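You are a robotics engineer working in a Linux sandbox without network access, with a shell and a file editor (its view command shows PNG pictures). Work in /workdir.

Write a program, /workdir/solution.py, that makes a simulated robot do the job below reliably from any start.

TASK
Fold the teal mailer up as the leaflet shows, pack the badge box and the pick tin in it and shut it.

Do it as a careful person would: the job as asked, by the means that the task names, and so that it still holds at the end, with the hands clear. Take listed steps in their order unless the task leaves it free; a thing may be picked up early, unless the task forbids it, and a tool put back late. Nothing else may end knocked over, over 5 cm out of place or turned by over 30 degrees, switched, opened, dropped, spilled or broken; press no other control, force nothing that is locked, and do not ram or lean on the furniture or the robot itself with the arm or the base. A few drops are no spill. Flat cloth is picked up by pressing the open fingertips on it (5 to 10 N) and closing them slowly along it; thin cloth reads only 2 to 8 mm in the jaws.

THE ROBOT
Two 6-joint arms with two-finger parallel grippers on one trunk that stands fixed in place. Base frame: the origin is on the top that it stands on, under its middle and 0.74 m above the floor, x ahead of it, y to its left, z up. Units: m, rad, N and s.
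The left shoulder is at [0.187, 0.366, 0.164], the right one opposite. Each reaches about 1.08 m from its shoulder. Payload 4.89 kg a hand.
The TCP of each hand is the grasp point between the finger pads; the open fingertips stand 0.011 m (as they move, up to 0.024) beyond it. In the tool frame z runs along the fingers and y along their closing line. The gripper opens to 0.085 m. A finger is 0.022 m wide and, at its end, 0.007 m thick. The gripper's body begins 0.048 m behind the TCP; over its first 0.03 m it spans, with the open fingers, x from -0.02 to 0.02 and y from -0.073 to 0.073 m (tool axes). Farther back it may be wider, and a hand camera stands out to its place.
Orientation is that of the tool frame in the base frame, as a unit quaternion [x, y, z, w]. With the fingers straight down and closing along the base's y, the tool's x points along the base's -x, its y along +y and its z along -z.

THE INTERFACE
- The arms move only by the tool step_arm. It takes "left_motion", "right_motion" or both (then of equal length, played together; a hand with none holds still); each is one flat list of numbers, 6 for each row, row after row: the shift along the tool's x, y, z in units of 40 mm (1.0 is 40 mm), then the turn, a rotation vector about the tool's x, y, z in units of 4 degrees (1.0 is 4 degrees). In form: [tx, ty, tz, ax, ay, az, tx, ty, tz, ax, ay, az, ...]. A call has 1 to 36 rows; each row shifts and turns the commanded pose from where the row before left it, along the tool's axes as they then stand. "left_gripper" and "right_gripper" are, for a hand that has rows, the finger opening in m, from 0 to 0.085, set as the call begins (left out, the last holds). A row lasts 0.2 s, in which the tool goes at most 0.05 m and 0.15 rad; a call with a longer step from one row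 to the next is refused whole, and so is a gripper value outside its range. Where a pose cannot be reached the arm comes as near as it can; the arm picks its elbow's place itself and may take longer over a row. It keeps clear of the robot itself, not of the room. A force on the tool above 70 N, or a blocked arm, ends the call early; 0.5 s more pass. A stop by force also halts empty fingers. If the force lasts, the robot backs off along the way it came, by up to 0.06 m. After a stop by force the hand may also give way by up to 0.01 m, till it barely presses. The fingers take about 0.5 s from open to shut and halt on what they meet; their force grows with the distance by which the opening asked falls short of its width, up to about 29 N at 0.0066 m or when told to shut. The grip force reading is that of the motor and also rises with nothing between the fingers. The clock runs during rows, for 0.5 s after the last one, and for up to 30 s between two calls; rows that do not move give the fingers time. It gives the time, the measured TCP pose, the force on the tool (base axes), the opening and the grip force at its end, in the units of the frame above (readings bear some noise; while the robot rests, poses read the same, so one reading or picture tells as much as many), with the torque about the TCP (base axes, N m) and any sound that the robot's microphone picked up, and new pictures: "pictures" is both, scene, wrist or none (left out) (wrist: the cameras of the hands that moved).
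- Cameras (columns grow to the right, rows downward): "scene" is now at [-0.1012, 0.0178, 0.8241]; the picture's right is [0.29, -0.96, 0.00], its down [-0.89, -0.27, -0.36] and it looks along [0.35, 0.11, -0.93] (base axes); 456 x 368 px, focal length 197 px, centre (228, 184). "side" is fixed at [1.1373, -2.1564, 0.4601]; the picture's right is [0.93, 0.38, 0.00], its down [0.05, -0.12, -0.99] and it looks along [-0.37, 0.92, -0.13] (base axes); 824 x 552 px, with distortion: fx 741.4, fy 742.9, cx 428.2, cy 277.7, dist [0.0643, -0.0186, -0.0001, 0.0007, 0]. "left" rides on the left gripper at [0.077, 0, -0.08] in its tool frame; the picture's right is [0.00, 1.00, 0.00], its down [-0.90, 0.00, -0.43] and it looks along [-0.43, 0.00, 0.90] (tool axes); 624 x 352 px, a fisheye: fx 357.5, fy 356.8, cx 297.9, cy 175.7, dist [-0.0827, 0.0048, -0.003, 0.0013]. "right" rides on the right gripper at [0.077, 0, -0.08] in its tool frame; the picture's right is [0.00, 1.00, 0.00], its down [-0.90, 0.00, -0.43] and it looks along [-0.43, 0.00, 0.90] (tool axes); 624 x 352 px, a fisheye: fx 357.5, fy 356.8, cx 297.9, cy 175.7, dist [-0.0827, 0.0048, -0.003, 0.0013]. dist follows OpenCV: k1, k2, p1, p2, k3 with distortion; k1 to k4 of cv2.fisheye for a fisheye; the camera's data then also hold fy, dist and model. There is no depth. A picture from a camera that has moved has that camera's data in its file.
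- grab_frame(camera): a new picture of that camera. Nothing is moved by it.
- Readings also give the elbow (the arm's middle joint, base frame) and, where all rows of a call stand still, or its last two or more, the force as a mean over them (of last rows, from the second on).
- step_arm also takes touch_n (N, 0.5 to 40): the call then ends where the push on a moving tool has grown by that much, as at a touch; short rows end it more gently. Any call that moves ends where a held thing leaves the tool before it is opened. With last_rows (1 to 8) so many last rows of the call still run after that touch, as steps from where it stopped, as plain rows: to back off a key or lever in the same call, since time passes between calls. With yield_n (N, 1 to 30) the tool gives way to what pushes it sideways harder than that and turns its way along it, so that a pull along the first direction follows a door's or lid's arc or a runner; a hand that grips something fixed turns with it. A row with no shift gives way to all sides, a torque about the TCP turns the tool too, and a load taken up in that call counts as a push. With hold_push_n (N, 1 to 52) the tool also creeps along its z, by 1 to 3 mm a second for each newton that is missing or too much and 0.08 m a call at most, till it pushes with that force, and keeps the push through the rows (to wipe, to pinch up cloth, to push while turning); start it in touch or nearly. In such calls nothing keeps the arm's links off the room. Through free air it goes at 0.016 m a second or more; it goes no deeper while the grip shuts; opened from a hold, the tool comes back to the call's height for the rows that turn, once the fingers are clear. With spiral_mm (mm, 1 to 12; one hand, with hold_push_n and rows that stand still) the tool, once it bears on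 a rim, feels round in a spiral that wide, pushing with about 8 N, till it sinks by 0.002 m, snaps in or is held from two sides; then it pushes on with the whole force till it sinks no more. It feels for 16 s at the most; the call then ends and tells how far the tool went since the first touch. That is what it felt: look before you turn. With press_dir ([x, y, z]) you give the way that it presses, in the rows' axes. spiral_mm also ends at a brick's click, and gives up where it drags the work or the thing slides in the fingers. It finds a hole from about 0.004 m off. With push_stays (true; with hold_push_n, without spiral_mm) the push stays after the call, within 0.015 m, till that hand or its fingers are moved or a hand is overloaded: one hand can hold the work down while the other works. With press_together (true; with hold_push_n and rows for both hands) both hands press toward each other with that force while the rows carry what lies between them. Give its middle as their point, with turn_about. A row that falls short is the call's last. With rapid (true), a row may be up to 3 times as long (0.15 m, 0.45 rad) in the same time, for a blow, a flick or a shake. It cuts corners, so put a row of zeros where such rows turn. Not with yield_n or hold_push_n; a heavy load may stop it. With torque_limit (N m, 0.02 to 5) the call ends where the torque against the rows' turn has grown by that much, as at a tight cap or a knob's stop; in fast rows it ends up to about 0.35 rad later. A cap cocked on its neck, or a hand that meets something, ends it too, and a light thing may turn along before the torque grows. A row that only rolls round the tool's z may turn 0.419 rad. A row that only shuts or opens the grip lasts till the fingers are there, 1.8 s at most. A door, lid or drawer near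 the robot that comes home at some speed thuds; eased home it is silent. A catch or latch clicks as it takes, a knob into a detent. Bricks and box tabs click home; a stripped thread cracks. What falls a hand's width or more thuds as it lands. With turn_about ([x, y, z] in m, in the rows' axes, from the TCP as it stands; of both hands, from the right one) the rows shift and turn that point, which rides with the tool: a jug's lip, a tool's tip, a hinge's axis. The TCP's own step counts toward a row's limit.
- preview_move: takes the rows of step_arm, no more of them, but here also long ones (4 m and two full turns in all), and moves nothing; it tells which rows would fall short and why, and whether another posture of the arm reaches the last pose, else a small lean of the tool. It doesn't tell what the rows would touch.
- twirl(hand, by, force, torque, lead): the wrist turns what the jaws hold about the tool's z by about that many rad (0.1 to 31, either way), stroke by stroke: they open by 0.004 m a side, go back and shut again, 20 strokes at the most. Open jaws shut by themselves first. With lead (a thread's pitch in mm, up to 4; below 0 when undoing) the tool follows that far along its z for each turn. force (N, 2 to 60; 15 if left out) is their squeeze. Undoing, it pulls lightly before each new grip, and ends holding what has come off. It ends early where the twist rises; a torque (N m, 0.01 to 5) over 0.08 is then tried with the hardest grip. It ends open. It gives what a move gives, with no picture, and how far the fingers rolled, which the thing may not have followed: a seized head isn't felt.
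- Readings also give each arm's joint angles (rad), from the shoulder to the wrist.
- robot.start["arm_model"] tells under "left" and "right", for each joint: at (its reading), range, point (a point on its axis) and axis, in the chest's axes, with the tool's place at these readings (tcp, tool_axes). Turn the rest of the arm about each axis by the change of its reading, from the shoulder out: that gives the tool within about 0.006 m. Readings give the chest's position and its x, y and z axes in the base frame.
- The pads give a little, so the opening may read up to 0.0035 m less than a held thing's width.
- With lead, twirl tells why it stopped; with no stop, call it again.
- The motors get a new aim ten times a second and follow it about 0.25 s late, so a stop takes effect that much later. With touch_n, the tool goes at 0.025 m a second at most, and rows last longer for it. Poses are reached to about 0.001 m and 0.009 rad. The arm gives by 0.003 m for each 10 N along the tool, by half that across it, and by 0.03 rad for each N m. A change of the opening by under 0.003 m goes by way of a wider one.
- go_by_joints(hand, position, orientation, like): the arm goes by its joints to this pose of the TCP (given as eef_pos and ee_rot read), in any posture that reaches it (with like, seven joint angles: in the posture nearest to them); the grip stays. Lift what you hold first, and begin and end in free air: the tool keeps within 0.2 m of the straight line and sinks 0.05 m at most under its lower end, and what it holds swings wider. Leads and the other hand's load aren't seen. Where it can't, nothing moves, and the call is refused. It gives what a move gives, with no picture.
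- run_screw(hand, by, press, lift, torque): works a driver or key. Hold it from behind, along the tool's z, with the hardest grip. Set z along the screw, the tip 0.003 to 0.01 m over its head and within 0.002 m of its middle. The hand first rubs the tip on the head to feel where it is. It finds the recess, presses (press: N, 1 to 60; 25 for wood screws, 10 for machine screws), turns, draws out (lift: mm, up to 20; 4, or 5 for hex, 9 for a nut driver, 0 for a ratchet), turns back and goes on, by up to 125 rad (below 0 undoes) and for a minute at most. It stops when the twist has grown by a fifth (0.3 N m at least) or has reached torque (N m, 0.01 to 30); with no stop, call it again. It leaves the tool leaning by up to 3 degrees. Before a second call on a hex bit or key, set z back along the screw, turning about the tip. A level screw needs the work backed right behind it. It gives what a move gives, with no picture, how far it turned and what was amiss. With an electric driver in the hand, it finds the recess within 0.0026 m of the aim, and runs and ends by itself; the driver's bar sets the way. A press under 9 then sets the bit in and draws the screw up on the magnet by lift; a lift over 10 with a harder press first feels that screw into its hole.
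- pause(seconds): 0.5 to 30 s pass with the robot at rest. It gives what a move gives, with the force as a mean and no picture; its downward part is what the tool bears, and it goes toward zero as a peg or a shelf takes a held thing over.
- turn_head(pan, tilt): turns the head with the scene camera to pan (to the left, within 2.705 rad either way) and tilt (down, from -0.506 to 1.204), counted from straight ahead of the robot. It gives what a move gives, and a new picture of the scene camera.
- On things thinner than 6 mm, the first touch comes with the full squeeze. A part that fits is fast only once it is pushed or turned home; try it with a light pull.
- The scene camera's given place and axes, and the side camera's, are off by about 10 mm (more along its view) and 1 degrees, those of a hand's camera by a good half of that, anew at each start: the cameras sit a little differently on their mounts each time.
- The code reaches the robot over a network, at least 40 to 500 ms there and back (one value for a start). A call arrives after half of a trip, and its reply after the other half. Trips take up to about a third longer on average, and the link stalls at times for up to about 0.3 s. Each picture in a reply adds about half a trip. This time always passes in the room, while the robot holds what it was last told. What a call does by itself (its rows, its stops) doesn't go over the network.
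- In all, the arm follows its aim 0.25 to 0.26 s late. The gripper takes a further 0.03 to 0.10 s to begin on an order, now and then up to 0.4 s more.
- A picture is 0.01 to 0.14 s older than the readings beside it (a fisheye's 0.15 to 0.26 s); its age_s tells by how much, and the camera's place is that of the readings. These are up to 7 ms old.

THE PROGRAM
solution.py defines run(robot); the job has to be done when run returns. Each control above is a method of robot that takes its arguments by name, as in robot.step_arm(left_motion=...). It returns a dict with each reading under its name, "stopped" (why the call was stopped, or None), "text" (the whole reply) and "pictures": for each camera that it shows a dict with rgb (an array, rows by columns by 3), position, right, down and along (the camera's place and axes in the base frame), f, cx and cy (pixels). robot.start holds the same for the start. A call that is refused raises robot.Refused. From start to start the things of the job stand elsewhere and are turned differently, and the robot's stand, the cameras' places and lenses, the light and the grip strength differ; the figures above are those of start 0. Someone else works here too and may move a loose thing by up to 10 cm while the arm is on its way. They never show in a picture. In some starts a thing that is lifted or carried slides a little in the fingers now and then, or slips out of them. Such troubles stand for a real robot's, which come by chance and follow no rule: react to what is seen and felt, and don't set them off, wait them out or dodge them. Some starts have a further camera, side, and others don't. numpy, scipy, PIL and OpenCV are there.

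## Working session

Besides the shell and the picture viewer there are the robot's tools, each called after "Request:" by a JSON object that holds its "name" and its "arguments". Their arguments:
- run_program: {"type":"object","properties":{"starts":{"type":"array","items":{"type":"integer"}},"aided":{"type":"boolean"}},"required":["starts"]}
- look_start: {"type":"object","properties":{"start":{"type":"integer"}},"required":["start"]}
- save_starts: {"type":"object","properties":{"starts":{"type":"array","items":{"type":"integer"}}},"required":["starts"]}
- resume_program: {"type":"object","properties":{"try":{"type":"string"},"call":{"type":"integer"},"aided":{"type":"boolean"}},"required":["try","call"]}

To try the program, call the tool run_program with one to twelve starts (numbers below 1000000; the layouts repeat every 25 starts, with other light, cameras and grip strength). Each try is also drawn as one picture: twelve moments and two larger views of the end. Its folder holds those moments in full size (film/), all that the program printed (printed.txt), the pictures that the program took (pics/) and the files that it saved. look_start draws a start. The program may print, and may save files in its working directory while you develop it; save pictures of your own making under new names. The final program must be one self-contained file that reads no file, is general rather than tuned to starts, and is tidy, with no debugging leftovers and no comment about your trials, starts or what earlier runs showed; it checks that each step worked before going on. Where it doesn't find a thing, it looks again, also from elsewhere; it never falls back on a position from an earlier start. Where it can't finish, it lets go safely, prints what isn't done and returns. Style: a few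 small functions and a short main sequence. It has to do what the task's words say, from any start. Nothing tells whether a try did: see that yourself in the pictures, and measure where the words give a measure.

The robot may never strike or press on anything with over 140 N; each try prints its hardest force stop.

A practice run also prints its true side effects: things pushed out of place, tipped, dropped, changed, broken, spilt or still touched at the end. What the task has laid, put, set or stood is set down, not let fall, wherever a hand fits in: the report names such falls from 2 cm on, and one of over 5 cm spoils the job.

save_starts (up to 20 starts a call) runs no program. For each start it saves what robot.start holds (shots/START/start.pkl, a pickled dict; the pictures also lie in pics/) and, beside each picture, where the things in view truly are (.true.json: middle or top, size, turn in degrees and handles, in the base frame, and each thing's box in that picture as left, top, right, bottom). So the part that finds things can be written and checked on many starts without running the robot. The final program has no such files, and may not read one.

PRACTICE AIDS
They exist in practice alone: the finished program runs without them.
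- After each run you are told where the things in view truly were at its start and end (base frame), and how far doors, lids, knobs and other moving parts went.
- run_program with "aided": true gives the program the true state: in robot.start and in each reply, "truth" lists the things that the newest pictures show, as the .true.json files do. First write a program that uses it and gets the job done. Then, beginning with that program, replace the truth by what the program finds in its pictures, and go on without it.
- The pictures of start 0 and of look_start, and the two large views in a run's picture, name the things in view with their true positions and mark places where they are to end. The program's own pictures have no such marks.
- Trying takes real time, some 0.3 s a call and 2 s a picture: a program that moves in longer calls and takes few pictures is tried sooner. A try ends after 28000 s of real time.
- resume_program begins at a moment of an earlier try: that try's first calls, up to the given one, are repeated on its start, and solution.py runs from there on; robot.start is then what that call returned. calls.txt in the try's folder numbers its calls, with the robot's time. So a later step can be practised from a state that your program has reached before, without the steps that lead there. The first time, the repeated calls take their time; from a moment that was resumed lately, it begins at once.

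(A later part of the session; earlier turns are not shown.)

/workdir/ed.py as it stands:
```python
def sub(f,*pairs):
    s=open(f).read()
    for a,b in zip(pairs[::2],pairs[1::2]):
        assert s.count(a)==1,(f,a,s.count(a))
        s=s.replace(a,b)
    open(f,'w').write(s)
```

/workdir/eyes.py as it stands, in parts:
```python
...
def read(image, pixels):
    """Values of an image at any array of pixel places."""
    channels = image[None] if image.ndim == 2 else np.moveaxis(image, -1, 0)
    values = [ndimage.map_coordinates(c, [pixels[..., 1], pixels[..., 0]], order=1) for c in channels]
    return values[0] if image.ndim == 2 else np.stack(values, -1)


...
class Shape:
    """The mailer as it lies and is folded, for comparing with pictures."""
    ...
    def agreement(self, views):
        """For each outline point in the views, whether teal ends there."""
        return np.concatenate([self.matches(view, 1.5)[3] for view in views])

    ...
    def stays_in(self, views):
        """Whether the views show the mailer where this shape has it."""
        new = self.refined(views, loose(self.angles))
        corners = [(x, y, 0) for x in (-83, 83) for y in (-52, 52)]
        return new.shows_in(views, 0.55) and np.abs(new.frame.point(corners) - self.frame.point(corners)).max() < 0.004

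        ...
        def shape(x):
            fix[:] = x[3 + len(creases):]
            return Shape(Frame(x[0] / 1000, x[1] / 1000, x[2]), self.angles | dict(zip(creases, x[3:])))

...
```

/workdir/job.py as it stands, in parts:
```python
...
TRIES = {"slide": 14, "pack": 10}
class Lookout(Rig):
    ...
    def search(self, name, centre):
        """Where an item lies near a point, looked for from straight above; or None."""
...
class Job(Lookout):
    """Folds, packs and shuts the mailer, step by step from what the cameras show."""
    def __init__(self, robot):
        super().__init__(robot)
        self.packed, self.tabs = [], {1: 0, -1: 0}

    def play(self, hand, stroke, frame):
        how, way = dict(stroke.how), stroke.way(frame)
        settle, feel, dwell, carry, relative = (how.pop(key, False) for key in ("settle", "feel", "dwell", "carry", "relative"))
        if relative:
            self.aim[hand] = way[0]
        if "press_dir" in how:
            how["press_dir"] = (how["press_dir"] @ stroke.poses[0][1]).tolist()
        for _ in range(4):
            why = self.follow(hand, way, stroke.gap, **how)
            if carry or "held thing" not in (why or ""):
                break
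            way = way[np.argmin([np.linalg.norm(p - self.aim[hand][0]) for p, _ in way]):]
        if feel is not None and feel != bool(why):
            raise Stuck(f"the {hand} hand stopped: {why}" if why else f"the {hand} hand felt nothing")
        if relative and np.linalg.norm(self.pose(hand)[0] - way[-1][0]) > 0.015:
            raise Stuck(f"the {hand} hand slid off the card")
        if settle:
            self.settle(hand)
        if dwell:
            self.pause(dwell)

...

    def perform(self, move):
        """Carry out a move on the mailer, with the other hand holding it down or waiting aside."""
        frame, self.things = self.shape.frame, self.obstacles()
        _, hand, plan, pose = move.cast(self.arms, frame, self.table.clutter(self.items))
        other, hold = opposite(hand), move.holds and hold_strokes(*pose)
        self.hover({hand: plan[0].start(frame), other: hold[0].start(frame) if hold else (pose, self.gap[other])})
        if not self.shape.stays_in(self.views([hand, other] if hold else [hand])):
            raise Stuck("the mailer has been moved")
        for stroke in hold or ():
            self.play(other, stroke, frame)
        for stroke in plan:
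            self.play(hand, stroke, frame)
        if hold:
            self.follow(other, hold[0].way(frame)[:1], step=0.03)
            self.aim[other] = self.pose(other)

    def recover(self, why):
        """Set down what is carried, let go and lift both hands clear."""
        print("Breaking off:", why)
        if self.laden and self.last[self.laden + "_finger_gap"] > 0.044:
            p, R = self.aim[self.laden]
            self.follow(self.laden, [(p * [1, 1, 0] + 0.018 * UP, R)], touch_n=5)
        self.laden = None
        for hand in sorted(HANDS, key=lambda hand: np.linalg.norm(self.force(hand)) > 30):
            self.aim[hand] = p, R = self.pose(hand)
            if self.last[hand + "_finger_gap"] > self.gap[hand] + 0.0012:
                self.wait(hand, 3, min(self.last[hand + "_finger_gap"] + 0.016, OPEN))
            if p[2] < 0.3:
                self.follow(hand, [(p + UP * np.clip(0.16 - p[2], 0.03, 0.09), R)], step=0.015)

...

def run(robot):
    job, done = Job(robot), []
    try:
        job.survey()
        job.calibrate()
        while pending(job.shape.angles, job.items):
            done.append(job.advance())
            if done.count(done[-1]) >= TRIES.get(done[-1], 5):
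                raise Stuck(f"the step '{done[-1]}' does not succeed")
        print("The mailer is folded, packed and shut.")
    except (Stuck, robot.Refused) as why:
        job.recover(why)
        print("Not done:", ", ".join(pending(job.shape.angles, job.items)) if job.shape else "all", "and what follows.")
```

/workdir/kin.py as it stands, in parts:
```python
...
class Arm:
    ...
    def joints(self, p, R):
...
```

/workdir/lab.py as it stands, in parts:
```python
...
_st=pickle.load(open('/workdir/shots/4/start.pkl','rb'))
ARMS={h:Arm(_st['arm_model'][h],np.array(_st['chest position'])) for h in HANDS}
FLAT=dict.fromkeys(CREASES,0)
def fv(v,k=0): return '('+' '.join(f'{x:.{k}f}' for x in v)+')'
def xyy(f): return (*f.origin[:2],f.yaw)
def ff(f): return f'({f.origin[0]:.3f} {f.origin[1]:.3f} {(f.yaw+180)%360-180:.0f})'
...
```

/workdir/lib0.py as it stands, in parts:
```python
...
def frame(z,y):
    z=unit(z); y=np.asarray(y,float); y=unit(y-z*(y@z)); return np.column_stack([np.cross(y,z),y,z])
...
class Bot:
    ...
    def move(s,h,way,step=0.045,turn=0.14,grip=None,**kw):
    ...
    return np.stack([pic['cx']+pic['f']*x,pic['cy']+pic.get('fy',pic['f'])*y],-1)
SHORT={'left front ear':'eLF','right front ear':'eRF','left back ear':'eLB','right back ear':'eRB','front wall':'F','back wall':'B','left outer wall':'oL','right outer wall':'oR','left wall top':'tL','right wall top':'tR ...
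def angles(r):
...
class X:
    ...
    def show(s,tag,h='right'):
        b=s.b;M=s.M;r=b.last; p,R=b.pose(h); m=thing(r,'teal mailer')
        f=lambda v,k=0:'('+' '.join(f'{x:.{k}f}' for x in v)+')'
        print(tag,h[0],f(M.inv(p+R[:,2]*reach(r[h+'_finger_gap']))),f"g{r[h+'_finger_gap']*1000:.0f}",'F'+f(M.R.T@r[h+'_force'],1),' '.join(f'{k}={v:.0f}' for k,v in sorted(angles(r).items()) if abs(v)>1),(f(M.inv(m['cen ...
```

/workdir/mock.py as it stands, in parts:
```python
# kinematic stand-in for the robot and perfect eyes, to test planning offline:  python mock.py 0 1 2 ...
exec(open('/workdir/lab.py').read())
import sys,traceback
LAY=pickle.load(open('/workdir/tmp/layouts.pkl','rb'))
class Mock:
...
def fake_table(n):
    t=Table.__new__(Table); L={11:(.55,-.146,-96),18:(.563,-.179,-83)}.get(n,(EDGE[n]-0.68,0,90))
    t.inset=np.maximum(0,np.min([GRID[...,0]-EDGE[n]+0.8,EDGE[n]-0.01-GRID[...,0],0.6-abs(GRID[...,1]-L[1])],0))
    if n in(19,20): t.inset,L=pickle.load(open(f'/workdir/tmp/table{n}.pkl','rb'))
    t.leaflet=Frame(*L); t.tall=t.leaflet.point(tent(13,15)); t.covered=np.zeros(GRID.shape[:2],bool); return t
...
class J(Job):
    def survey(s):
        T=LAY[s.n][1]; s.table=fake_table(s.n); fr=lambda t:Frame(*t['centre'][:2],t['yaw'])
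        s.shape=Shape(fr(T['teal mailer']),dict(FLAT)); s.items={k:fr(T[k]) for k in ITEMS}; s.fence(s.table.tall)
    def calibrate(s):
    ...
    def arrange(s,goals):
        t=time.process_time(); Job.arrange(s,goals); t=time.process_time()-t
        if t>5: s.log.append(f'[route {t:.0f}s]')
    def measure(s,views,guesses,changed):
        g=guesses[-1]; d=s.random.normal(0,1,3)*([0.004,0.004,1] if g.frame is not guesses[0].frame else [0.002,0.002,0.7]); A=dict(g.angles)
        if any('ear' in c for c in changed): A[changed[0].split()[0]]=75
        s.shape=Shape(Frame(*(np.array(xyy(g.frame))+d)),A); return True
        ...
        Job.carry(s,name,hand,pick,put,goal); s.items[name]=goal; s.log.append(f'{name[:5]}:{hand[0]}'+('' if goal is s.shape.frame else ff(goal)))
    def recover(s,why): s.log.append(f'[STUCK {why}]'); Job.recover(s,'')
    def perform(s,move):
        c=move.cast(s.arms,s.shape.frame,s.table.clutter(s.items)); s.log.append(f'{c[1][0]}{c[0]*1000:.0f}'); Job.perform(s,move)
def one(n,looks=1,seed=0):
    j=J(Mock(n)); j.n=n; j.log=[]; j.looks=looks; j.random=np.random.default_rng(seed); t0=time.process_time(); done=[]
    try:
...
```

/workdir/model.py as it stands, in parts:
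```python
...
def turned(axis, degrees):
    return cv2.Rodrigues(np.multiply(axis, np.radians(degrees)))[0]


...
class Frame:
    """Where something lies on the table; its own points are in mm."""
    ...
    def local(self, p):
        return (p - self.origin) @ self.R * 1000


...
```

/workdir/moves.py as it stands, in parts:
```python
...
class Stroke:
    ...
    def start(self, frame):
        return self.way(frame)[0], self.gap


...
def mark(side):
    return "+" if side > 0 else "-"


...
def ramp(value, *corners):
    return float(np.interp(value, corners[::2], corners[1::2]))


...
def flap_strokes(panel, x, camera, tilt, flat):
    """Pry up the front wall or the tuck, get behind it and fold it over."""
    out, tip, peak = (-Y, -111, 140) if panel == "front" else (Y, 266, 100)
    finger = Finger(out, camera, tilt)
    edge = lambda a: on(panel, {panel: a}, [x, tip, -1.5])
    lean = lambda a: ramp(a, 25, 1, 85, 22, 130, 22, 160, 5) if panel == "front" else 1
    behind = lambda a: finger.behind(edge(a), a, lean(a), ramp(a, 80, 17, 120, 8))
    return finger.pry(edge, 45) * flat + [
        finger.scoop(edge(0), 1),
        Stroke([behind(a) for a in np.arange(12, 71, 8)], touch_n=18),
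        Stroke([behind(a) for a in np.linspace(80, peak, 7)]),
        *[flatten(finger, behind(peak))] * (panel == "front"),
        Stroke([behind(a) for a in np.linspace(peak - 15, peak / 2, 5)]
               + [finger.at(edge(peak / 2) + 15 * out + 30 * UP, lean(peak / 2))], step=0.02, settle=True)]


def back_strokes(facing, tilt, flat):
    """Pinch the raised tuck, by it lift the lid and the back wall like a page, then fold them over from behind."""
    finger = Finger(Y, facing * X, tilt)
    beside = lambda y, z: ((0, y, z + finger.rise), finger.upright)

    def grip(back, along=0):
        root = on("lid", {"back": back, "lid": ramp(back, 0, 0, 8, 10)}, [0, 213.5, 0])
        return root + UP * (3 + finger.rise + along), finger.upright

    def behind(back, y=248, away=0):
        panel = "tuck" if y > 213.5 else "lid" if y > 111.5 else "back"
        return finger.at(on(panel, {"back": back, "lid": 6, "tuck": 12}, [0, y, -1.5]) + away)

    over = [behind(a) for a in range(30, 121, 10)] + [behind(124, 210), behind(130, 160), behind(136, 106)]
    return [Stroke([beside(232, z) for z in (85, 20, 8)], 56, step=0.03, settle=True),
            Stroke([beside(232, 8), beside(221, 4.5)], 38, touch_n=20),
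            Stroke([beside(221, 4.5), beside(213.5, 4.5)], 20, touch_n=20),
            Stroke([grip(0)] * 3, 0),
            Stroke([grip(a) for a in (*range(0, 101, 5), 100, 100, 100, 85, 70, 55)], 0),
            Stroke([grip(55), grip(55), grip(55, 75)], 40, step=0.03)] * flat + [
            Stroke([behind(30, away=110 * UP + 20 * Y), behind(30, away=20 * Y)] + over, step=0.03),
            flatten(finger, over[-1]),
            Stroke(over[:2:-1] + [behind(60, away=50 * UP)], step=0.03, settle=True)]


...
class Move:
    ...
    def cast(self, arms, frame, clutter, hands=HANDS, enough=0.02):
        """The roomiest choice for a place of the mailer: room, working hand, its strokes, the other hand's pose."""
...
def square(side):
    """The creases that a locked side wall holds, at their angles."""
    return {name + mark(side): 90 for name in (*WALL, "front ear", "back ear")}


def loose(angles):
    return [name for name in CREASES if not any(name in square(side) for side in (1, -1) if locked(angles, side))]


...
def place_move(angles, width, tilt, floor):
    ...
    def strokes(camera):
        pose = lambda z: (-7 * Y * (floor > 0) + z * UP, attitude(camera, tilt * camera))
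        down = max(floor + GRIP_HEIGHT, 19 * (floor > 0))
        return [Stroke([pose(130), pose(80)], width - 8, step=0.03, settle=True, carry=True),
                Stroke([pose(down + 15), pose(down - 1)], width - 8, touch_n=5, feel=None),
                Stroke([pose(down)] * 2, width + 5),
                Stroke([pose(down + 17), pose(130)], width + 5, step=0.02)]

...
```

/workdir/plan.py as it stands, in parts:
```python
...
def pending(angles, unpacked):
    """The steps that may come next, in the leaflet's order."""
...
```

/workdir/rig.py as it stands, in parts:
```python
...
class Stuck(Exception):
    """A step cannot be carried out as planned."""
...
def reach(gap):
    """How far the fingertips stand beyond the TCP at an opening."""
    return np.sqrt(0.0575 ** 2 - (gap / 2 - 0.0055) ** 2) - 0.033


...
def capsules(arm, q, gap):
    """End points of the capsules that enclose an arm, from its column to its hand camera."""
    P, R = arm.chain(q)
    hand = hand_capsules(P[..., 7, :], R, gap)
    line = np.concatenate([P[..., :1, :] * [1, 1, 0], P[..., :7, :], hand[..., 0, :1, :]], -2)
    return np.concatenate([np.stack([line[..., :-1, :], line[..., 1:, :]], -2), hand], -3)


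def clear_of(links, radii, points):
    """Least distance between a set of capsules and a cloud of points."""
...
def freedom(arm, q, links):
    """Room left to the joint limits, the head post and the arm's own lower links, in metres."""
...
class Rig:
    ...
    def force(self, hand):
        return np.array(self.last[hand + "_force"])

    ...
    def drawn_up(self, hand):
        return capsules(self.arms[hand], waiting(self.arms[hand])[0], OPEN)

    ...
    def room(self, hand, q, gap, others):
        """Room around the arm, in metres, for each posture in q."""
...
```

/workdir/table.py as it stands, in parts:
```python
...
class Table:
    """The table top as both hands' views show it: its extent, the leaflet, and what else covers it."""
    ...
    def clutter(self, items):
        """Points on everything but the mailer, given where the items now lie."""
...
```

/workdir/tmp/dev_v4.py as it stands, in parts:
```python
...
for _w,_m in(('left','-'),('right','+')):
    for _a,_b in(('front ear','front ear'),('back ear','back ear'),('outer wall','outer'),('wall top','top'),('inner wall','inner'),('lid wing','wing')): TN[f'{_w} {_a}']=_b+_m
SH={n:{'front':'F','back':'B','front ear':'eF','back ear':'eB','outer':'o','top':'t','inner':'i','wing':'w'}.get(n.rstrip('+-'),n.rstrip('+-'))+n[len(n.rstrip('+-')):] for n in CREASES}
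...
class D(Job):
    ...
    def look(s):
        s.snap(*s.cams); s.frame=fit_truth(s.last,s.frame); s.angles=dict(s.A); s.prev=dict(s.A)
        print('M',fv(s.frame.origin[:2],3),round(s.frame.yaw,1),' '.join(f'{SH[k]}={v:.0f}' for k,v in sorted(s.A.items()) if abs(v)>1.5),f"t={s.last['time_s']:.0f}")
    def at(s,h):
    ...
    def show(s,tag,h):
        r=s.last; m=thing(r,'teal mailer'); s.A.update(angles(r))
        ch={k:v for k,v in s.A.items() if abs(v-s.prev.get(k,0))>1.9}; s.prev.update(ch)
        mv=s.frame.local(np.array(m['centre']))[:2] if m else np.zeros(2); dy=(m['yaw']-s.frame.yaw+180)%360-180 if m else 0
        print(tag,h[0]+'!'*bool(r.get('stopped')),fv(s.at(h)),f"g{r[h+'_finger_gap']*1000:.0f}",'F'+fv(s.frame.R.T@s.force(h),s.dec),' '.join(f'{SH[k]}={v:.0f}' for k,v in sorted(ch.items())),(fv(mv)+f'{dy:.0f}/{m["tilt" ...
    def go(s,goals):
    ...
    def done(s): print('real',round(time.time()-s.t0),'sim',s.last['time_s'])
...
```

```bash
cd /workdir; export OMP_NUM_THREADS=1 OPENBLAS_NUM_THREADS=1; python - <<'E'
from ed import sub
sub('mock.py',"""    def recover(s,why): s.log.append(f'[STUCK {why}]'); Job.recover(s,'')
""","""    def recover(s,why):
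        s.log.append(f'[STUCK {why}]')
        if sum('STUCK' in l for l in s.log)>1: raise Stuck('twice')
        with contextlib.redirect_stdout(None): Job.recover(s,'')
""","import sys,traceback","import sys,traceback,contextlib","""t=time.process_time(); Job.arrange(s,goals); t=time.process_time()-t
""","""t=time.process_time()
        try: Job.arrange(s,goals)
        except Stuck: s.log.append('@'+traceback.extract_stack()[-3].name); pickle.dump((s,goals),open(f'/workdir/tmp/stuck{s.n}.pkl','wb')); raise
        t=time.process_time()-t
""")
E
(python mock.py 1 0 > tmp/m1.txt & python mock.py 1 20 > tmp/m2.txt; wait); cut -c1-600 tmp/m[12].txt; cat > tmp/st.py <<'E'
import sys; N=sys.argv[1:]; sys.argv=sys.argv[:1]; exec(open('/workdir/mock.py').read())
for n in N:
    s,goals=pickle.load(open(f'tmp/stuck{n}.pkl','rb')); print(n,'laden',s.laden,ff(s.shape.frame),len(s.things))
    far=s.drawn_up('left')+5
    for h in HANDS:
        for tag,(pose,gap) in [('now',(s.aim[h],s.gap[h]))]+[('goal',goals[h])] if h in goals else [('now',(s.aim[h],s.gap[h]))]:
            q=s.arms[h].joints(*pose)[None]; L=capsules(s.arms[h],q,gap)
            print(' ',h,tag,pose[0],np.degrees(q[0]).round(),gap,'room',s.room(h,q,gap,far),'free',freedom(s.arms[h],q,L),'things',fv([1000*clear_of(L[0,i:i+1],LINK_RADII[i:i+1],s.things) for i in range(2,13)]))
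E
python tmp/st.py 0 20
```

```text
0 FAIL twice pending ['pack'] slides 3 robot 575 cpu 40 | (0.263 0.006 72) l44 SLIDE(0.231 0.066 57)<14s>, l25 tuck, l18 back, r37 front, l28 eB+, l17 eF+, r21 eF-, l81 SLIDE(0.238 0.064 115), r21 eB-, r16 wall-, l85 SLIDE(0.241 0.073 83), l19 wall+, @carry [STUCK the arms did not get to their places] pack, @carry [STUCK the arms did not get to their places]
20 FAIL twice pending ['pack'] slides 2 robot 567 cpu 57 | (0.369 -0.093 24) r65 SLIDE(0.411 -0.115 29)<32s>, r28 tuck, l49 back, r10 front, r19 @perform [STUCK the arms did not get to their places] eB+, r25 eF-, r2 eF+, l34 SLIDE(0.439 -0.041 -17), r14 eB-, r16 wall+, r18 wall-, @carry [STUCK the arms did not get to their places]
0 laden left (0.242 0.071 84) 619
  left now [ 0.111 -0.276  0.112] [ 75.  33.  82. 115.  90.  46.] 0.042 room [0.073] free [0.073] things (1000 1000 1000 1000 1000 1000 1000 1000 1000 1000 1000)
  left goal [0.249 0.07  0.152] [ 42.  -9. 128. 119.  90. -54.] 0.042 room [-0.013] free [0.117] things (1000 1000 1000 1000 1000 67 20 -8 -2 74 43)
  right now [-0.13  -0.755  0.516] [-140.  -12.   75.   63.   90.   -0.] 0.085 room [0.097] free [0.097] things (1000 1000 1000 1000 1000 1000 1000 1000 1000 1000 1000)
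20 laden left (0.442 -0.042 -15) 619
  left now [ 0.153 -0.244  0.112] [ 70.  29.  88. 117.  90. 164.] 0.042 room [0.029] free [0.029] things (126 1000 180 1000 1000 1000 1000 1000 1000 1000 1000)
  left goal [ 0.44  -0.049  0.152] [  38.   19.   97.  116.   90. -157.] 0.042 room [-0.013] free [0.054] things (80 1000 1000 1000 1000 67 20 -8 -2 74 43)
  right now [-0.13  -0.755  0.516] [-140.  -12.   75.   63.   90.    0.] 0.085 room [0.097] free [0.097] things (1000 1000 1000 1000 1000 1000 1000 1000 1000 1000 1000)
```

```bash
cd /workdir; export OMP_NUM_THREADS=1 OPENBLAS_NUM_THREADS=1; python - <<'E'
from ed import sub
sub('moves.py',"pose = lambda z: (-7 * Y * (floor > 0) + z * UP,","pose = lambda z: (-ramp(z, 80, 7, 130, 25) * Y * (floor > 0) + z * UP,")
E
(timeout 280 python mock.py 1 0 1 2 > tmp/m1.txt & timeout 280 python mock.py 1 20 9 > tmp/m2.txt; wait); cut -c1-700 tmp/m[12].txt; python tmp/st.py 20
```

```text
0 OK slides 3 robot 761 cpu 38 | (0.263 0.006 72) l44 SLIDE(0.231 0.066 57)<14s>, l25 tuck, l18 back, r37 front, l28 eB+, l17 eF+, r21 eF-, l81 SLIDE(0.238 0.064 115), r21 eB-, r16 wall-, l85 SLIDE(0.241 0.073 83), l19 wall+, badge:l pack, pick :r(0.240 0.270 120) pack, pick :r pack, l44 wing+, r41 wing-, r49 bend, r26 shut,
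1 OK slides 2 robot 745 cpu 46 | (0.214 0.048 105) r60 SLIDE(0.234 0.073 57)<26s>, l23 tuck, l24 back, r37 front, l27 eB+, l16 eF+, r27 eF-, l84 SLIDE(0.266 0.143 77), r13 eB-, l16 wall+, r23 wall-, badge:l pack, pick :l(0.100 0.180 17) pack, pick :l pack, l28 wing+, r37 wing-, r49 bend, r26 shut,
2 OK slides 1 robot 652 cpu 26 | (0.337 0.056 78) l20 tuck, l46 back, r37 front, l14 eB+, l27 eF+, r44 eF-, l116 SLIDE(0.343 0.060 98)<14s>, r22 eB-, l16 wall+, r33 wall-, badge:l pack, pick :r pack, l60 wing+, r70 wing-, r49 bend, r26 shut,
20 OK slides 2 robot 802 cpu 56 | (0.369 -0.093 24) r65 SLIDE(0.411 -0.115 29)<30s>, r28 tuck, l49 back, r10 front, r19 @perform [STUCK the arms did not get to their places] eB+, r25 eF-, r2 eF+, l34 SLIDE(0.439 -0.041 -17), r14 eB-, r16 wall+, r18 wall-, badge:l pack, pick :l pack, r49 wing+, l53 wing-, l24 bend, r15 shut,
9 OK slides 4 robot 797 cpu 38 | (0.165 -0.057 65) l29 SLIDE(0.202 -0.085 120), r33 tuck, r21 back, r20 front, l81 SLIDE(0.179 0.014 130)<12s>, r30 eB-, l8 eF+, r21 eF-, l78 SLIDE(0.175 -0.039 54), l19 eB+, l12 wall+, l53 SLIDE(0.190 -0.006 104), r20 wall-, badge:l pack, pick :r(0.110 0.240 150) pack, pick :r pack, l36 wing+, r54 wing-, r49 bend, r26 shut,
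20 laden None (0.414 -0.118 29) 634
  left now [ 0.525 -0.119  0.281] [  37.   35.   52.   78.   86. -154.] 0.085 room [0.024] free [0.064] things (29 1000 1000 1000 1000 1000 1000 1000 105 136 1000)
  left goal [ 0.364 -0.151  0.068] [ 54.  34.  87. 113.  99. 128.] 0.0 room [0.015] free [0.112] things (69 1000 60 55 65 36 32 20 34 28 70)
  right now [ 0.357 -0.212  0.281] [  7. -27. 121.  99.  81. -62.] 0.085 room [0.1] free [0.138] things (1000 1000 1000 1000 1000 1000 1000 1000 1000 105 1000)
  right goal [0.519 0.036 0.091] [ 32.  52.  50.  61.  88. 152.] 0.0 room [0.034] free [0.072] things (157 1000 1000 1000 1000 1000 70 74 39 39 98)
```

```bash
cd /workdir; export OMP_NUM_THREADS=1 OPENBLAS_NUM_THREADS=1; cat > dev.py <<'E'
exec(open('/workdir/lab.py').read())
import os,re,glob,traceback
TN={'front wall':'front','back wall':'back','lid':'lid','tuck flap':'tuck'}
for _w,_m in(('left','-'),('right','+')):
    for _a,_b in(('front ear','front ear'),('back ear','back ear'),('outer wall','outer'),('wall top','top'),('inner wall','inner'),('lid wing','wing')): TN[f'{_w} {_a}']=_b+_m
SH={n:{'front':'F','back':'B','front ear':'eF','back ear':'eB','outer':'o','top':'t','inner':'i','wing':'w'}.get(n.rstrip('+-'),n.rstrip('+-'))+n[len(n.rstrip('+-')):] for n in CREASES}
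def angles(T): return {TN[t['name'][12:]]:t['now'] for t in T if 'moves' in t and t['name'][12:] in TN}
def thing(T,n): return next((t for t in T if t['name']==n),None)
def fit_truth(T):
    A=[];B=[];ys=[]; PIV={'front':(0,-52.5),'back':(0,52.5),'outer-':(-83,0),'outer+':(83,0)}
    for t in {t['name']:t for t in T}.values():
        n=TN.get(t['name'][12:]) if 'moves' in t else None
        if t['name']=='teal mailer': A.append((0,0));B.append(t['centre'][:2]); ys.append((t['yaw'],0.7))
        elif n in PIV: A.append(PIV[n]);B.append(t['pivot'][:2])
        if n in('outer+','outer-'): ys.append((np.degrees(np.arctan2(t['axis'][1],t['axis'][0]))+(90 if n=='outer+' else -90),1.5))
    if not ys: return None
    A=np.array(A)/1000;B=np.array(B); a=A-A.mean(0); q=B-B.mean(0)
    if len(A)>2: ys.append((np.degrees(np.arctan2((a[:,0]*q[:,1]-a[:,1]*q[:,0]).sum(),(a*q).sum())),1.))
    yaw=np.degrees(np.angle(sum(w*np.exp(1j*np.radians(y)) for y,w in ys)))
    return Frame(*(B.mean(0)-turned(UP,yaw)[:2,:2]@A.mean(0)),yaw)
def ang(A): return ' '.join(f'{SH[k]}={A[k]:.0f}' for k in CREASES if abs(A.get(k,0))>2.5 and A[k]!=90)+''.join(f' L{mark(s)}' for s in(1,-1) if A.get('top'+mark(s))==90)
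def errs(sh,T,tol=3):
    f=fit_truth(T); A=angles(T)
    if f is None: return ''
    return 'err'+fv(np.r_[f.local(sh.frame.origin)[:2],(sh.frame.yaw-f.yaw+180)%360-180],1)+''.join(f' {SH[k]}{sh.angles[k]:.0f}/{v:.0f}' for k,v in A.items() if abs(v-sh.angles[k])>(tol if k in loose(sh.angles) else 12))
def pack_shape(s): return s and (xyy(s.frame),dict(s.angles))
def unpack_shape(p): return p and Shape(Frame(*p[0]),dict(p[1]))
def unpack_views(L): return [View(dict(v['pic'],rgb=cv2.imdecode(v['png'],1)),v['fix'],v['links'],v['radii']) for v in L]
_View=View
class View(_View):
    def __init__(s,picture,fix,links,radii): _View.__init__(s,picture,fix,links,radii); s.args=links,radii
class Spy:
    def __init__(s,r,n=0): s.r=r; s.n=n; s.truth=[]; s.log=open('log.txt','a',buffering=1); s.start=r.start; s.Refused=r.Refused; s.t=0
    def __getattr__(s,name):
        f=getattr(s.r,name)
        def g(**k):
            s.n+=1; r=f(**k); s.truth=r.get('truth') or []; s.t=r.get('time_s',s.t)
            m=re.search('heard:.*',r['text'])
            if m: print('   ',m.group(0)[:80],file=s.log); re.search('thud|crack',m.group(0)) and print('SOUND',m.group(0)[:60])
            if r.get('stopped') and 'as was asked' not in r['stopped']: print('    stopped:',r['stopped'][:150],file=s.log)
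            return r
        return g
class D(Job):
    TRUTH=False; STOP=None; k=0; prev={}; line=''
    def say(s,*a): print(*a,file=s.robot.log)
    def note(s,*a): s.line+=' '+' '.join(map(str,a)); s.say(*a)
    def flush(s): print(s.line.strip(),flush=True); s.line=''
    def view(s,hand):
        v=Job.view(s,hand); v.truth=s.robot.truth; v.hand=hand; s.recent.append(v); return v
    def dump(s,tag,views=None,**k):
        views=s.recent if views is None else views; s.k+=1
        pickle.dump(dict(views=[dict(pic={a:b for a,b in v.picture.items() if a!='rgb'},png=cv2.imencode('.png',v.picture['rgb'])[1],fix=v.fix.copy(),links=v.args[0],radii=v.args[1],hand=v.hand) for v in views],truth=sum((v.truth for v in views),[]),shape=pack_shape(s.shape),**k),open(f'v{s.robot.n:04d}_{s.k:02d}{tag}.pkl','wb')); s.recent=[]
    def survey(s):
        try: Job.survey(s)
        finally:
            T=sum((v.truth for v in s.recent),[]); n=len(s.recent); s.dump('survey')
            if s.table: s.note('survey',n,ff(s.shape.frame),errs(s.shape,T),'leaflet',s.table.leaflet and ff(s.table.leaflet),*[k[:5]+ff(f) for k,f in s.items.items()],'pan',*[fv(np.degrees(a.range[0])) for a in s.arms.values()])
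    def calibrate(s):
        try: Job.calibrate(s)
        finally:
            V=s.recent[-8:]; s.note('| cal',len(s.recent),errs(s.shape,sum((v.truth for v in V),[])),fv([100*s.shape.agreement([v]).mean() for v in V])); s.say(fv(s.fix,2)); s.dump('calib'); s.flush()
    def measure(s,views,guesses,changed):
        t=time.process_time(); ok=Job.measure(s,views,guesses,changed); T=sum((v.truth for v in views),[])
        s.note('->' if ok else 'NOFIT',f'{100*s.shape.agreement(views).mean():.0f}%',errs(s.shape,T)); s.say(f'  fit {time.process_time()-t:.1f}s true',ang(angles(T)))
        s.dump('look',views,guesses=[pack_shape(g) for g in guesses],changed=list(changed))
        if s.TRUTH and fit_truth(T):
            A=s.shape.angles|{k:v+1e-3 for k,v in angles(T).items()}
            for d in(1,-1):
                if s.tabs[d]>=2 and A['outer'+mark(d)]>80: A|=square(d)
            s.shape=Shape(fit_truth(T),A); return True
        return ok
    def steady(s,views):
        ok=Job.steady(s,views); T=sum((v.truth for v in views),[]); s.dump('hover',views,ok=ok)
        if not ok: s.note('MOVED?',errs(s.shape,T))
        return ok or s.TRUTH
    def perform(s,move):
        c=move.cast(s.arms,s.shape.frame,s.table.clutter(s.items)); s.plan=c[2] or []
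        s.note(c[1] and c[1][0]+f'{c[0]*1000:.0f}'); s.say('  plan',c[2] and move.plans.index(c[2]),move.holds and c[3] and (fv(c[3][0]),fv(c[3][1][:,0],1),fv(-c[3][1][:2,2],2))); Job.perform(s,move)
    def play(s,h,st,frame):
        try: Job.play(s,h,st,frame)
        finally:
            r=s.last; T=s.robot.truth; A=angles(T); ch={k:v for k,v in A.items() if abs(v-s.prev.get(k,0))>1.9}; s.prev=s.prev|ch; p,R=s.pose(h); m=thing(T,'teal mailer')
            mv=np.r_[s.shape.frame.local(np.array(m['centre']))[:2],(m['yaw']-s.shape.frame.yaw+180)%360-180,m['tilt']] if m else np.zeros(4)
            s.say(' ',s.robot.n,s.plan.index(st) if st in s.plan else '-',h[0]+'!'*bool(r.get('stopped')),fv(frame.local(p+R[:,2]*reach(r[h+'_finger_gap']))),f"g{r[h+'_finger_gap']*1000:.0f}",'F'+fv(frame.R.T@s.force(h)),' '.join(f'{SH[k]}={v:.0f}' for k,v in sorted(ch.items())),'M'+fv(mv) if abs(mv).max()>1.5 else '')
    def recover(s,why):
        s.note(f'[{str(why)[:110]}]')
        import contextlib
        with contextlib.redirect_stdout(None): Job.recover(s,why)
    def carry(s,name,hand,pick,put,goal):
        s.plan=[]; s.note(name[:5],hand[0],ff(s.items[name]),'to','box' if goal is s.shape.frame else ff(goal)); Job.carry(s,name,hand,pick,put,goal)
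    def pack(s,planner):
        s.recent=[]; views=s.recent
        try: Job.pack(s,planner)
        finally:
            s.dump('pack',views); s.note('packed',len(s.packed),*[n[:5]+fv(np.r_[s.shape.frame.local(np.array(t['centre'])),(t['yaw']-s.shape.frame.yaw+90)%180-90,t.get('tilt',0)]) for n in ITEMS if (t:=thing(sum((v.truth for v in views[::-1]),[]),n))])
    def save(s):
        t=dict(s.table.__dict__); t['leaflet']=None
        pickle.dump(dict(table=t,fix=s.fix,shape=pack_shape(s.shape),items={k:xyy(f) for k,f in s.items.items()},range={h:a.range for h,a in s.arms.items()},model=s.model,**{k:getattr(s,k) for k in KEEP}),open(f'state{s.robot.n:04d}.pkl','wb'))
    def load(s,d):
        s.table=Table.__new__(Table); s.table.__dict__.update(d['table']); s.fix[:]=d['fix']; s.shape=unpack_shape(d['shape']); s.items={k:Frame(*v) for k,v in d['items'].items()}
        for h,a in s.arms.items(): a.range=d['range'][h]
        for k in KEEP: k in d and setattr(s,k,d[k])
    def advance(s):
        s.save(); n=s.robot.n; s.say('=== call',n); t=time.process_time(); s.recent=[]; step='?'
        if s.STOP and s.STOP(s): raise SystemExit
        try: step=Job.advance(s); return step
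        finally: s.line=f"{n} {SH.get(step,step)}"+s.line+(' '+ff(s.shape.frame) if step=='slide' else ' '+ang({k:s.shape.angles[k] for k in RECIPES[step][1]}) if step in RECIPES else ''); s.say(f'  now {ff(s.shape.frame)} {ang(s.shape.angles)} t={s.robot.t:.0f} cpu={time.process_time()-t:.0f}'); s.flush()
KEEP=('packed','tabs','gap','aim','last','clicks','done')
def dev_run(robot,resume=None,**opts):
    t0=time.time(); d=None; n=0
    if resume: n=resume[1]; d=pickle.load(open(glob.glob(f'/workdir/runs/{resume[0]}/state{n:04d}.pkl')[0],'rb'))
    spy=Spy(robot,n)
    if d: spy.start=d['last']|{'arm_model':d['model']}
    j=D(spy); j.model=spy.start['arm_model']; j.recent=[]; j.__dict__.update(opts)
    if d: j.load(d); j.survey=j.calibrate=lambda:None
    try: j.run()
    except SystemExit: pass
    except Exception: j.flush(); print(traceback.format_exc()[-900:])
    j.line and j.flush(); print('real',round(time.time()-t0),'sim',round(spy.t),'calls',spy.n)
E
python - <<'E'
from ed import sub
s=open('job.py').read(); s=s[:s.index('\n\ndef run(robot)')]
s+='''
    def run(self):
        try:
            self.survey()
            self.calibrate()
            while pending(self.shape.angles, self.items):
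                if self.done and self.done.count(self.done[-1]) >= TRIES.get(self.done[-1], 5):
                    raise Stuck(f"the step '{self.done[-1]}' does not succeed")
                self.done.append(self.advance())
            print("The mailer is folded, packed and shut.")
        except (Stuck, self.robot.Refused) as why:
            self.recover(why)
            print("Not done:", ", ".join(pending(self.shape.angles, self.items)) if self.shape else "all", "and what follows.")
'''
open('job.py','w').write(s)
sub('job.py','self.packed, self.tabs = [], {1: 0, -1: 0}','self.done, self.packed, self.tabs = [], [], {1: 0, -1: 0}',
'if not self.shape.stays_in(self.views([hand, other] if hold else [hand])):','if not self.steady(self.views([hand, other] if hold else [hand])):',
'    def perform(self, move):','''    def steady(self, views):
        return self.shape.stays_in(views)

    def perform(self, move):''')
E
cat > solution.py <<'E'
exec(open('/workdir/dev.py').read())
def run(robot): dev_run(robot,TRUTH=True)
E
python -c "exec(open('solution.py').read())"
```

```text
(no output)
```

Request:
{"name": "run_program", "arguments": {"starts": [4,9,19], "aided": true}}

```text
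start 4: the program ran to its end; ended at 65 s after 26 calls; force stops 0; side effects: none; picture: runs/074_start4/film.png
truly, at the start (base frame, m): teal mailer middle [0.301, 0.001, 0.002], turned 112.0 degrees; badge box middle [0.221, -0.269, 0.009], turned -117.0 degrees; teal mailer inside top [0.297, 0.0, 0.003], turned 112.0 degrees; pick tin middle [0.378, 0.355, 0.008], turned -39.0 degrees; teal mailer left inner wall middle [0.369, -0.163, 0.002], turned to 0.0 degrees (shut 90.0, open 0.0); teal mailer left front ear middle [0.415, -0.063, 0.002], turned to -0.0 degrees (shut 90.0, open 0.0); teal mailer left wall top middle [0.357, -0.133, 0.002], turned to 0.0 degrees (shut 90.0, open 0.0); teal mailer left outer wall middle [0.344, -0.103, 0.002], turned to -0.0 degrees (shut 90.0, open 0.0); teal mailer left back ear middle [0.266, -0.124, 0.002], turned to 0.0 degrees (shut 90.0, open 0.0); teal mailer front wall middle [0.377, 0.033, 0.002], turned to 0.0 degrees (shut 90.0, open 0.0)
truly, at the end (base frame, m): teal mailer middle [0.301, 0.001, 0.002], turned 112.0 degrees; badge box middle [0.221, -0.269, 0.009], turned -117.0 degrees; teal mailer inside top [0.297, 0.0, 0.003], turned 112.0 degrees; pick tin middle [0.378, 0.355, 0.008], turned -39.0 degrees
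truly, parts that move: teal mailer left inner wall turns from 90 (shut) to 0 (open) degrees: 0 at the start, 0 to 0 on the way, 0 at the end; teal mailer left front ear turns from 90 (shut) to 0 (open) degrees: -0 at the start, -0 to -0 on the way, -0 at the end; teal mailer left wall top turns from 90 (shut) to 0 (open) degrees: 0 at the start, 0 to 0 on the way, 0 at the end; teal mailer left outer wall turns from 90 (shut) to 0 (open) degrees: -0 at the start, -0 to -0 on the way, -0 at the end; teal mailer left back ear turns from 90 (shut) to 0 (open) degrees: 0 at the start, 0 to 0 on the way, 0 at the end; teal mailer front wall turns from 90 (shut) to 0 (open) degrees: 0 at the start, 0 to 0 on the way, 0 at the end
Not done: all and what follows.
[the arms did not get to their places]
real 145 sim 65 calls 26

start 9: the program ran to its end; ended at 42 s after 20 calls; force stops 0; side effects: none; picture: runs/074_start9/film.png
truly, at the start (base frame, m): teal mailer middle [0.165, -0.057, 0.002], turned 65.0 degrees; badge box middle [0.203, -0.327, 0.009], turned 0.0 degrees; teal mailer inside top [0.161, -0.055, 0.003], turned 65.0 degrees; pick tin middle [0.18, 0.351, 0.008], turned 78.0 degrees; teal mailer right front ear middle [0.281, 0.002, 0.002], turned to -0.0 degrees (shut 90.0, open 0.0); teal mailer right inner wall middle [0.241, 0.105, 0.002], turned to 0.0 degrees (shut 90.0, open 0.0); teal mailer right wall top middle [0.227, 0.075, 0.002], turned to 0.0 degrees (shut 90.0, open 0.0); teal mailer right outer wall middle [0.213, 0.046, 0.002], turned to -0.0 degrees (shut 90.0, open 0.0)
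truly, at the end (base frame, m): teal mailer middle [0.165, -0.057, 0.002], turned 65.0 degrees; badge box middle [0.203, -0.327, 0.009], turned 0.0 degrees; teal mailer inside top [0.161, -0.055, 0.003], turned 65.0 degrees; pick tin middle [0.18, 0.351, 0.008], turned 78.0 degrees
truly, parts that move: teal mailer right front ear turns from 90 (shut) to 0 (open) degrees: -0 at the start, -0 to -0 on the way, -0 at the end; teal mailer right inner wall turns from 90 (shut) to 0 (open) degrees: 0 at the start, 0 to 0 on the way, 0 at the end; teal mailer right wall top turns from 90 (shut) to 0 (open) degrees: 0 at the start, 0 to 0 on the way, 0 at the end; teal mailer right outer wall turns from 90 (shut) to 0 (open) degrees: -0 at the start, -0 to -0 on the way, -0 at the end
Not done: all and what follows.
[the arms did not get to their places]
real 114 sim 41 calls 20

start 19: the program ran to its end; ended at 40 s after 20 calls; force stops 0; side effects: none; picture: runs/074_start19/film.png
truly, at the start (base frame, m): teal mailer middle [0.465, -0.003, 0.002], turned 73.0 degrees; badge box middle [0.287, -0.214, 0.009], turned 129.0 degrees; teal mailer inside top [0.462, -0.002, 0.003], turned 73.0 degrees; pick tin middle [0.616, 0.456, 0.008], turned -43.0 degrees; teal mailer left front ear middle [0.512, -0.125, 0.002], turned to 0.0 degrees (shut 90.0, open 0.0); teal mailer front wall middle [0.544, -0.027, 0.002], turned to 0.0 degrees (shut 90.0, open 0.0); teal mailer left outer wall middle [0.432, -0.111, 0.002], turned to -0.0 degrees (shut 90.0, open 0.0); teal mailer right inner wall middle [0.518, 0.167, 0.002], turned to 0.0 degrees (shut 90.0, open 0.0); teal mailer left wall top middle [0.423, -0.143, 0.002], turned to 0.0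 degrees (shut 90.0, open 0.0); teal mailer right wall top middle [0.508, 0.136, 0.002], turned to 0.0 degrees (shut 90.0, open 0.0); teal mailer left inner wall middle [0.413, -0.173, 0.002], turned to 0.0 degrees (shut 90.0, open 0.0); teal mailer right outer wall middle [0.499, 0.105, 0.002], turned to -0.0 degrees (shut 90.0, open 0.0); teal mailer right front ear middle [0.573, 0.072, 0.002], turned to 0.0 degrees (shut 90.0, open 0.0); teal mailer right back ear middle [0.419, 0.119, 0.002], turned to 0.0 degrees (shut 90.0, open 0.0); teal mailer left back ear middle [0.358, -0.078, 0.002], turned to 0.0 degrees (shut 90.0, open 0.0); teal mailer back wall middle [0.387, 0.021, 0.002], turned to -0.0 degrees (shut 90.0, open 0.0)
truly, at the end (base frame, m): teal mailer middle [0.465, -0.003, 0.002], turned 73.0 degrees; badge box middle [0.287, -0.214, 0.009], turned 129.0 degrees; teal mailer inside top [0.462, -0.002, 0.003], turned 73.0 degrees; pick tin middle [0.616, 0.456, 0.008], turned -43.0 degrees
truly, parts that move: teal mailer left front ear turns from 90 (shut) to 0 (open) degrees: 0 at the start, 0 to 0 on the way, 0 at the end; teal mailer front wall turns from 90 (shut) to 0 (open) degrees: 0 at the start, 0 to 0 on the way, 0 at the end; teal mailer left outer wall turns from 90 (shut) to 0 (open) degrees: -0 at the start, -0 to -0 on the way, -0 at the end; teal mailer right inner wall turns from 90 (shut) to 0 (open) degrees: 0 at the start, 0 to 0 on the way, 0 at the end; teal mailer left wall top turns from 90 (shut) to 0 (open) degrees: 0 at the start, 0 to 0 on the way, 0 at the end; teal mailer right wall top turns from 90 (shut) to 0 (open) degrees: 0 at the start, 0 to 0 on the way, 0 at the end; teal mailer left inner wall turns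 from 90 (shut) to 0 (open) degrees: 0 at the start, 0 to 0 on the way, 0 at the end; teal mailer right outer wall turns from 90 (shut) to 0 (open) degrees: -0 at the start, -0 to -0 on the way, -0 at the end
Not done: all and what follows.
[the arms did not get to their places]
real 76 sim 40 calls 20
```

```bash
cd /workdir; export OMP_NUM_THREADS=1 OPENBLAS_NUM_THREADS=1; cat > tmp/sv.py <<'E'
import sys; N=sys.argv[1:]; sys.argv=sys.argv[:1]; exec(open('/workdir/mock.py').read())
for n in map(int,N):
    j=J(Mock(n)); j.n=n; j.log=[]; j.looks=1; t=fake_table(n); T0=Table; Table=lambda *a:t; j.take_stock=lambda seen:False; j.shape=Shape(Frame(0,0,0),FLAT); t0=time.time()
    poses=[]; j.view=lambda h:poses.append(h[0]+fv(j.aim[h][0],2)+fv(j.aim[h][0]+(j.aim[h][1]@CAMERA)-(j.aim[h][1]@GAZE)*(j.aim[h][0]+j.aim[h][1]@CAMERA)[2]/(j.aim[h][1]@GAZE)[2],1)[:-5]+')')
    try: Job.survey(j)
    except Stuck as e: print(n,str(e)[:12],len(poses),j.log,round(j.robot.t),round(time.time()-t0),*poses[6:] if len(N)<4 else '')
    Table=T0
E
python tmp/sv.py 4 9 19; python tmp/st.py 4 9 19
```

```text
Traceback (most recent call last):
  File "<string>", line 40, in arrange
  File "rig.py", line 273, in arrange
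    raise Stuck("the arms did not get to their places")
Stuck: the arms did not get to their places

During handling of the above exception, another exception occurred:

Traceback (most recent call last):
  File "/workdir/tmp/sv.py", line 5, in <module>
    try: Job.survey(j)
         ~~~~~~~~~~^^^
  File "job.py", line 67, in survey
    self.arrange({hand: (self.vantage(hand, np.array([x, side * y, 0]), side * azimuth, -10, 0.62, others)[1], OPEN)})
    ~~~~~~~~~~~~^^^^^^^^^^^^^^^^^^^^^^^^^^^^^^^^^^^^^^^^^^^^^^^^^^^^^^^^^^^^^^^^^^^^^^^^^^^^^^^^^^^^^^^^^^^^^^^^^^^^^^
  File "<string>", line 41, in arrange
_pickle.PicklingError: Can't pickle <function <lambda> at 0x7f80d97971a0>: attribute lookup <lambda> on __main__ failed
Traceback (most recent call last):
  File "/workdir/tmp/st.py", line 3, in <module>
    s,goals=pickle.load(open(f'tmp/stuck{n}.pkl','rb')); print(n,'laden',s.laden,ff(s.shape.frame),len(s.things))
            ~~~~~~~~~~~^^^^^^^^^^^^^^^^^^^^^^^^^^^^^^^^
EOFError: Ran out of input
```

```bash
cd /workdir; export OMP_NUM_THREADS=1 OPENBLAS_NUM_THREADS=1; python - <<'E'
from ed import sub
sub('mock.py',"pickle.dump((s,goals),open(f'/workdir/tmp/stuck{s.n}.pkl','wb'))","c=copy.copy(s); c.__dict__={k:v for k,v in s.__dict__.items() if not callable(v)}; pickle.dump((c,goals),open(f'/workdir/tmp/stuck{s.n}.pkl','wb'))","import sys,","import copy,sys,")
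E
python tmp/sv.py 4 9 19; python tmp/st.py 4 9 19
```

```text
4 the arms did 7 ['@<module>'] 59 72 l(0.42 0.22 0.46)(0.2 0.1)
9 the arms did 6 ['@<module>'] 31 60
19 the arms did 6 ['@<module>'] 34 31
4 laden None (0.000 0.000 0) 1021
  left now [0.42  0.216 0.461] [   9.   -9.   80.   67.   87. -141.] 0.085 room [0.019] free [0.109] things (24 1000 1000 1000 1000 1000 1000 1000 1000 1000 1000)
  right now [ 0.309 -0.713  0.516] [-70. -12.  75.  63.  90.   0.] 0.085 room [0.009] free [0.14] things (14 1000 1000 1000 1000 1000 1000 1000 1000 1000 1000)
  right goal [ 0.194 -0.085  0.515] [ 63. -13.  79.  65. 115. -87.] 0.085 room [0.018] free [0.042] things (23 1000 1000 1000 1000 1000 1000 1000 1000 1000 1000)
9 laden None (0.000 0.000 0) 1021
  left now [0.384 0.166 0.495] [  19.   -0.   65.   50.   90. -145.] 0.085 room [0.016] free [0.097] things (21 1000 1000 1000 1000 1000 1000 1000 1000 1000 1000)
  left goal [0.194 0.085 0.515] [ 63. -13.  79.  65. 115. -87.] 0.085 room [0.018] free [0.042] things (23 1000 1000 1000 1000 1000 1000 1000 1000 1000 1000)
  right now [ 0.259 -0.78   0.495] [-80.  -0.  65.  50.  90. 145.] 0.085 room [0.011] free [0.097] things (16 1000 1000 1000 1000 1000 1000 1000 1000 1000 1000)
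19 laden None (0.000 0.000 0) 1022
  left now [0.439 0.259 0.495] [   4.   -0.   65.   50.   90. -145.] 0.085 room [0.023] free [0.059] things (28 1000 1000 1000 1000 1000 1000 1000 1000 1000 1000)
  left goal [0.194 0.085 0.515] [ 63. -13.  79.  65. 115. -86.] 0.085 room [0.018] free [0.042] things (23 1000 1000 1000 1000 1000 1000 1000 1000 1000 1000)
  right now [ 0.384 -0.166  0.495] [  19.   -0.   65.   50.   90. -145.] 0.085 room [0.016] free [0.097] things (21 1000 1000 1000 1000 1000 1000 1000 1000 1000 1000)
```

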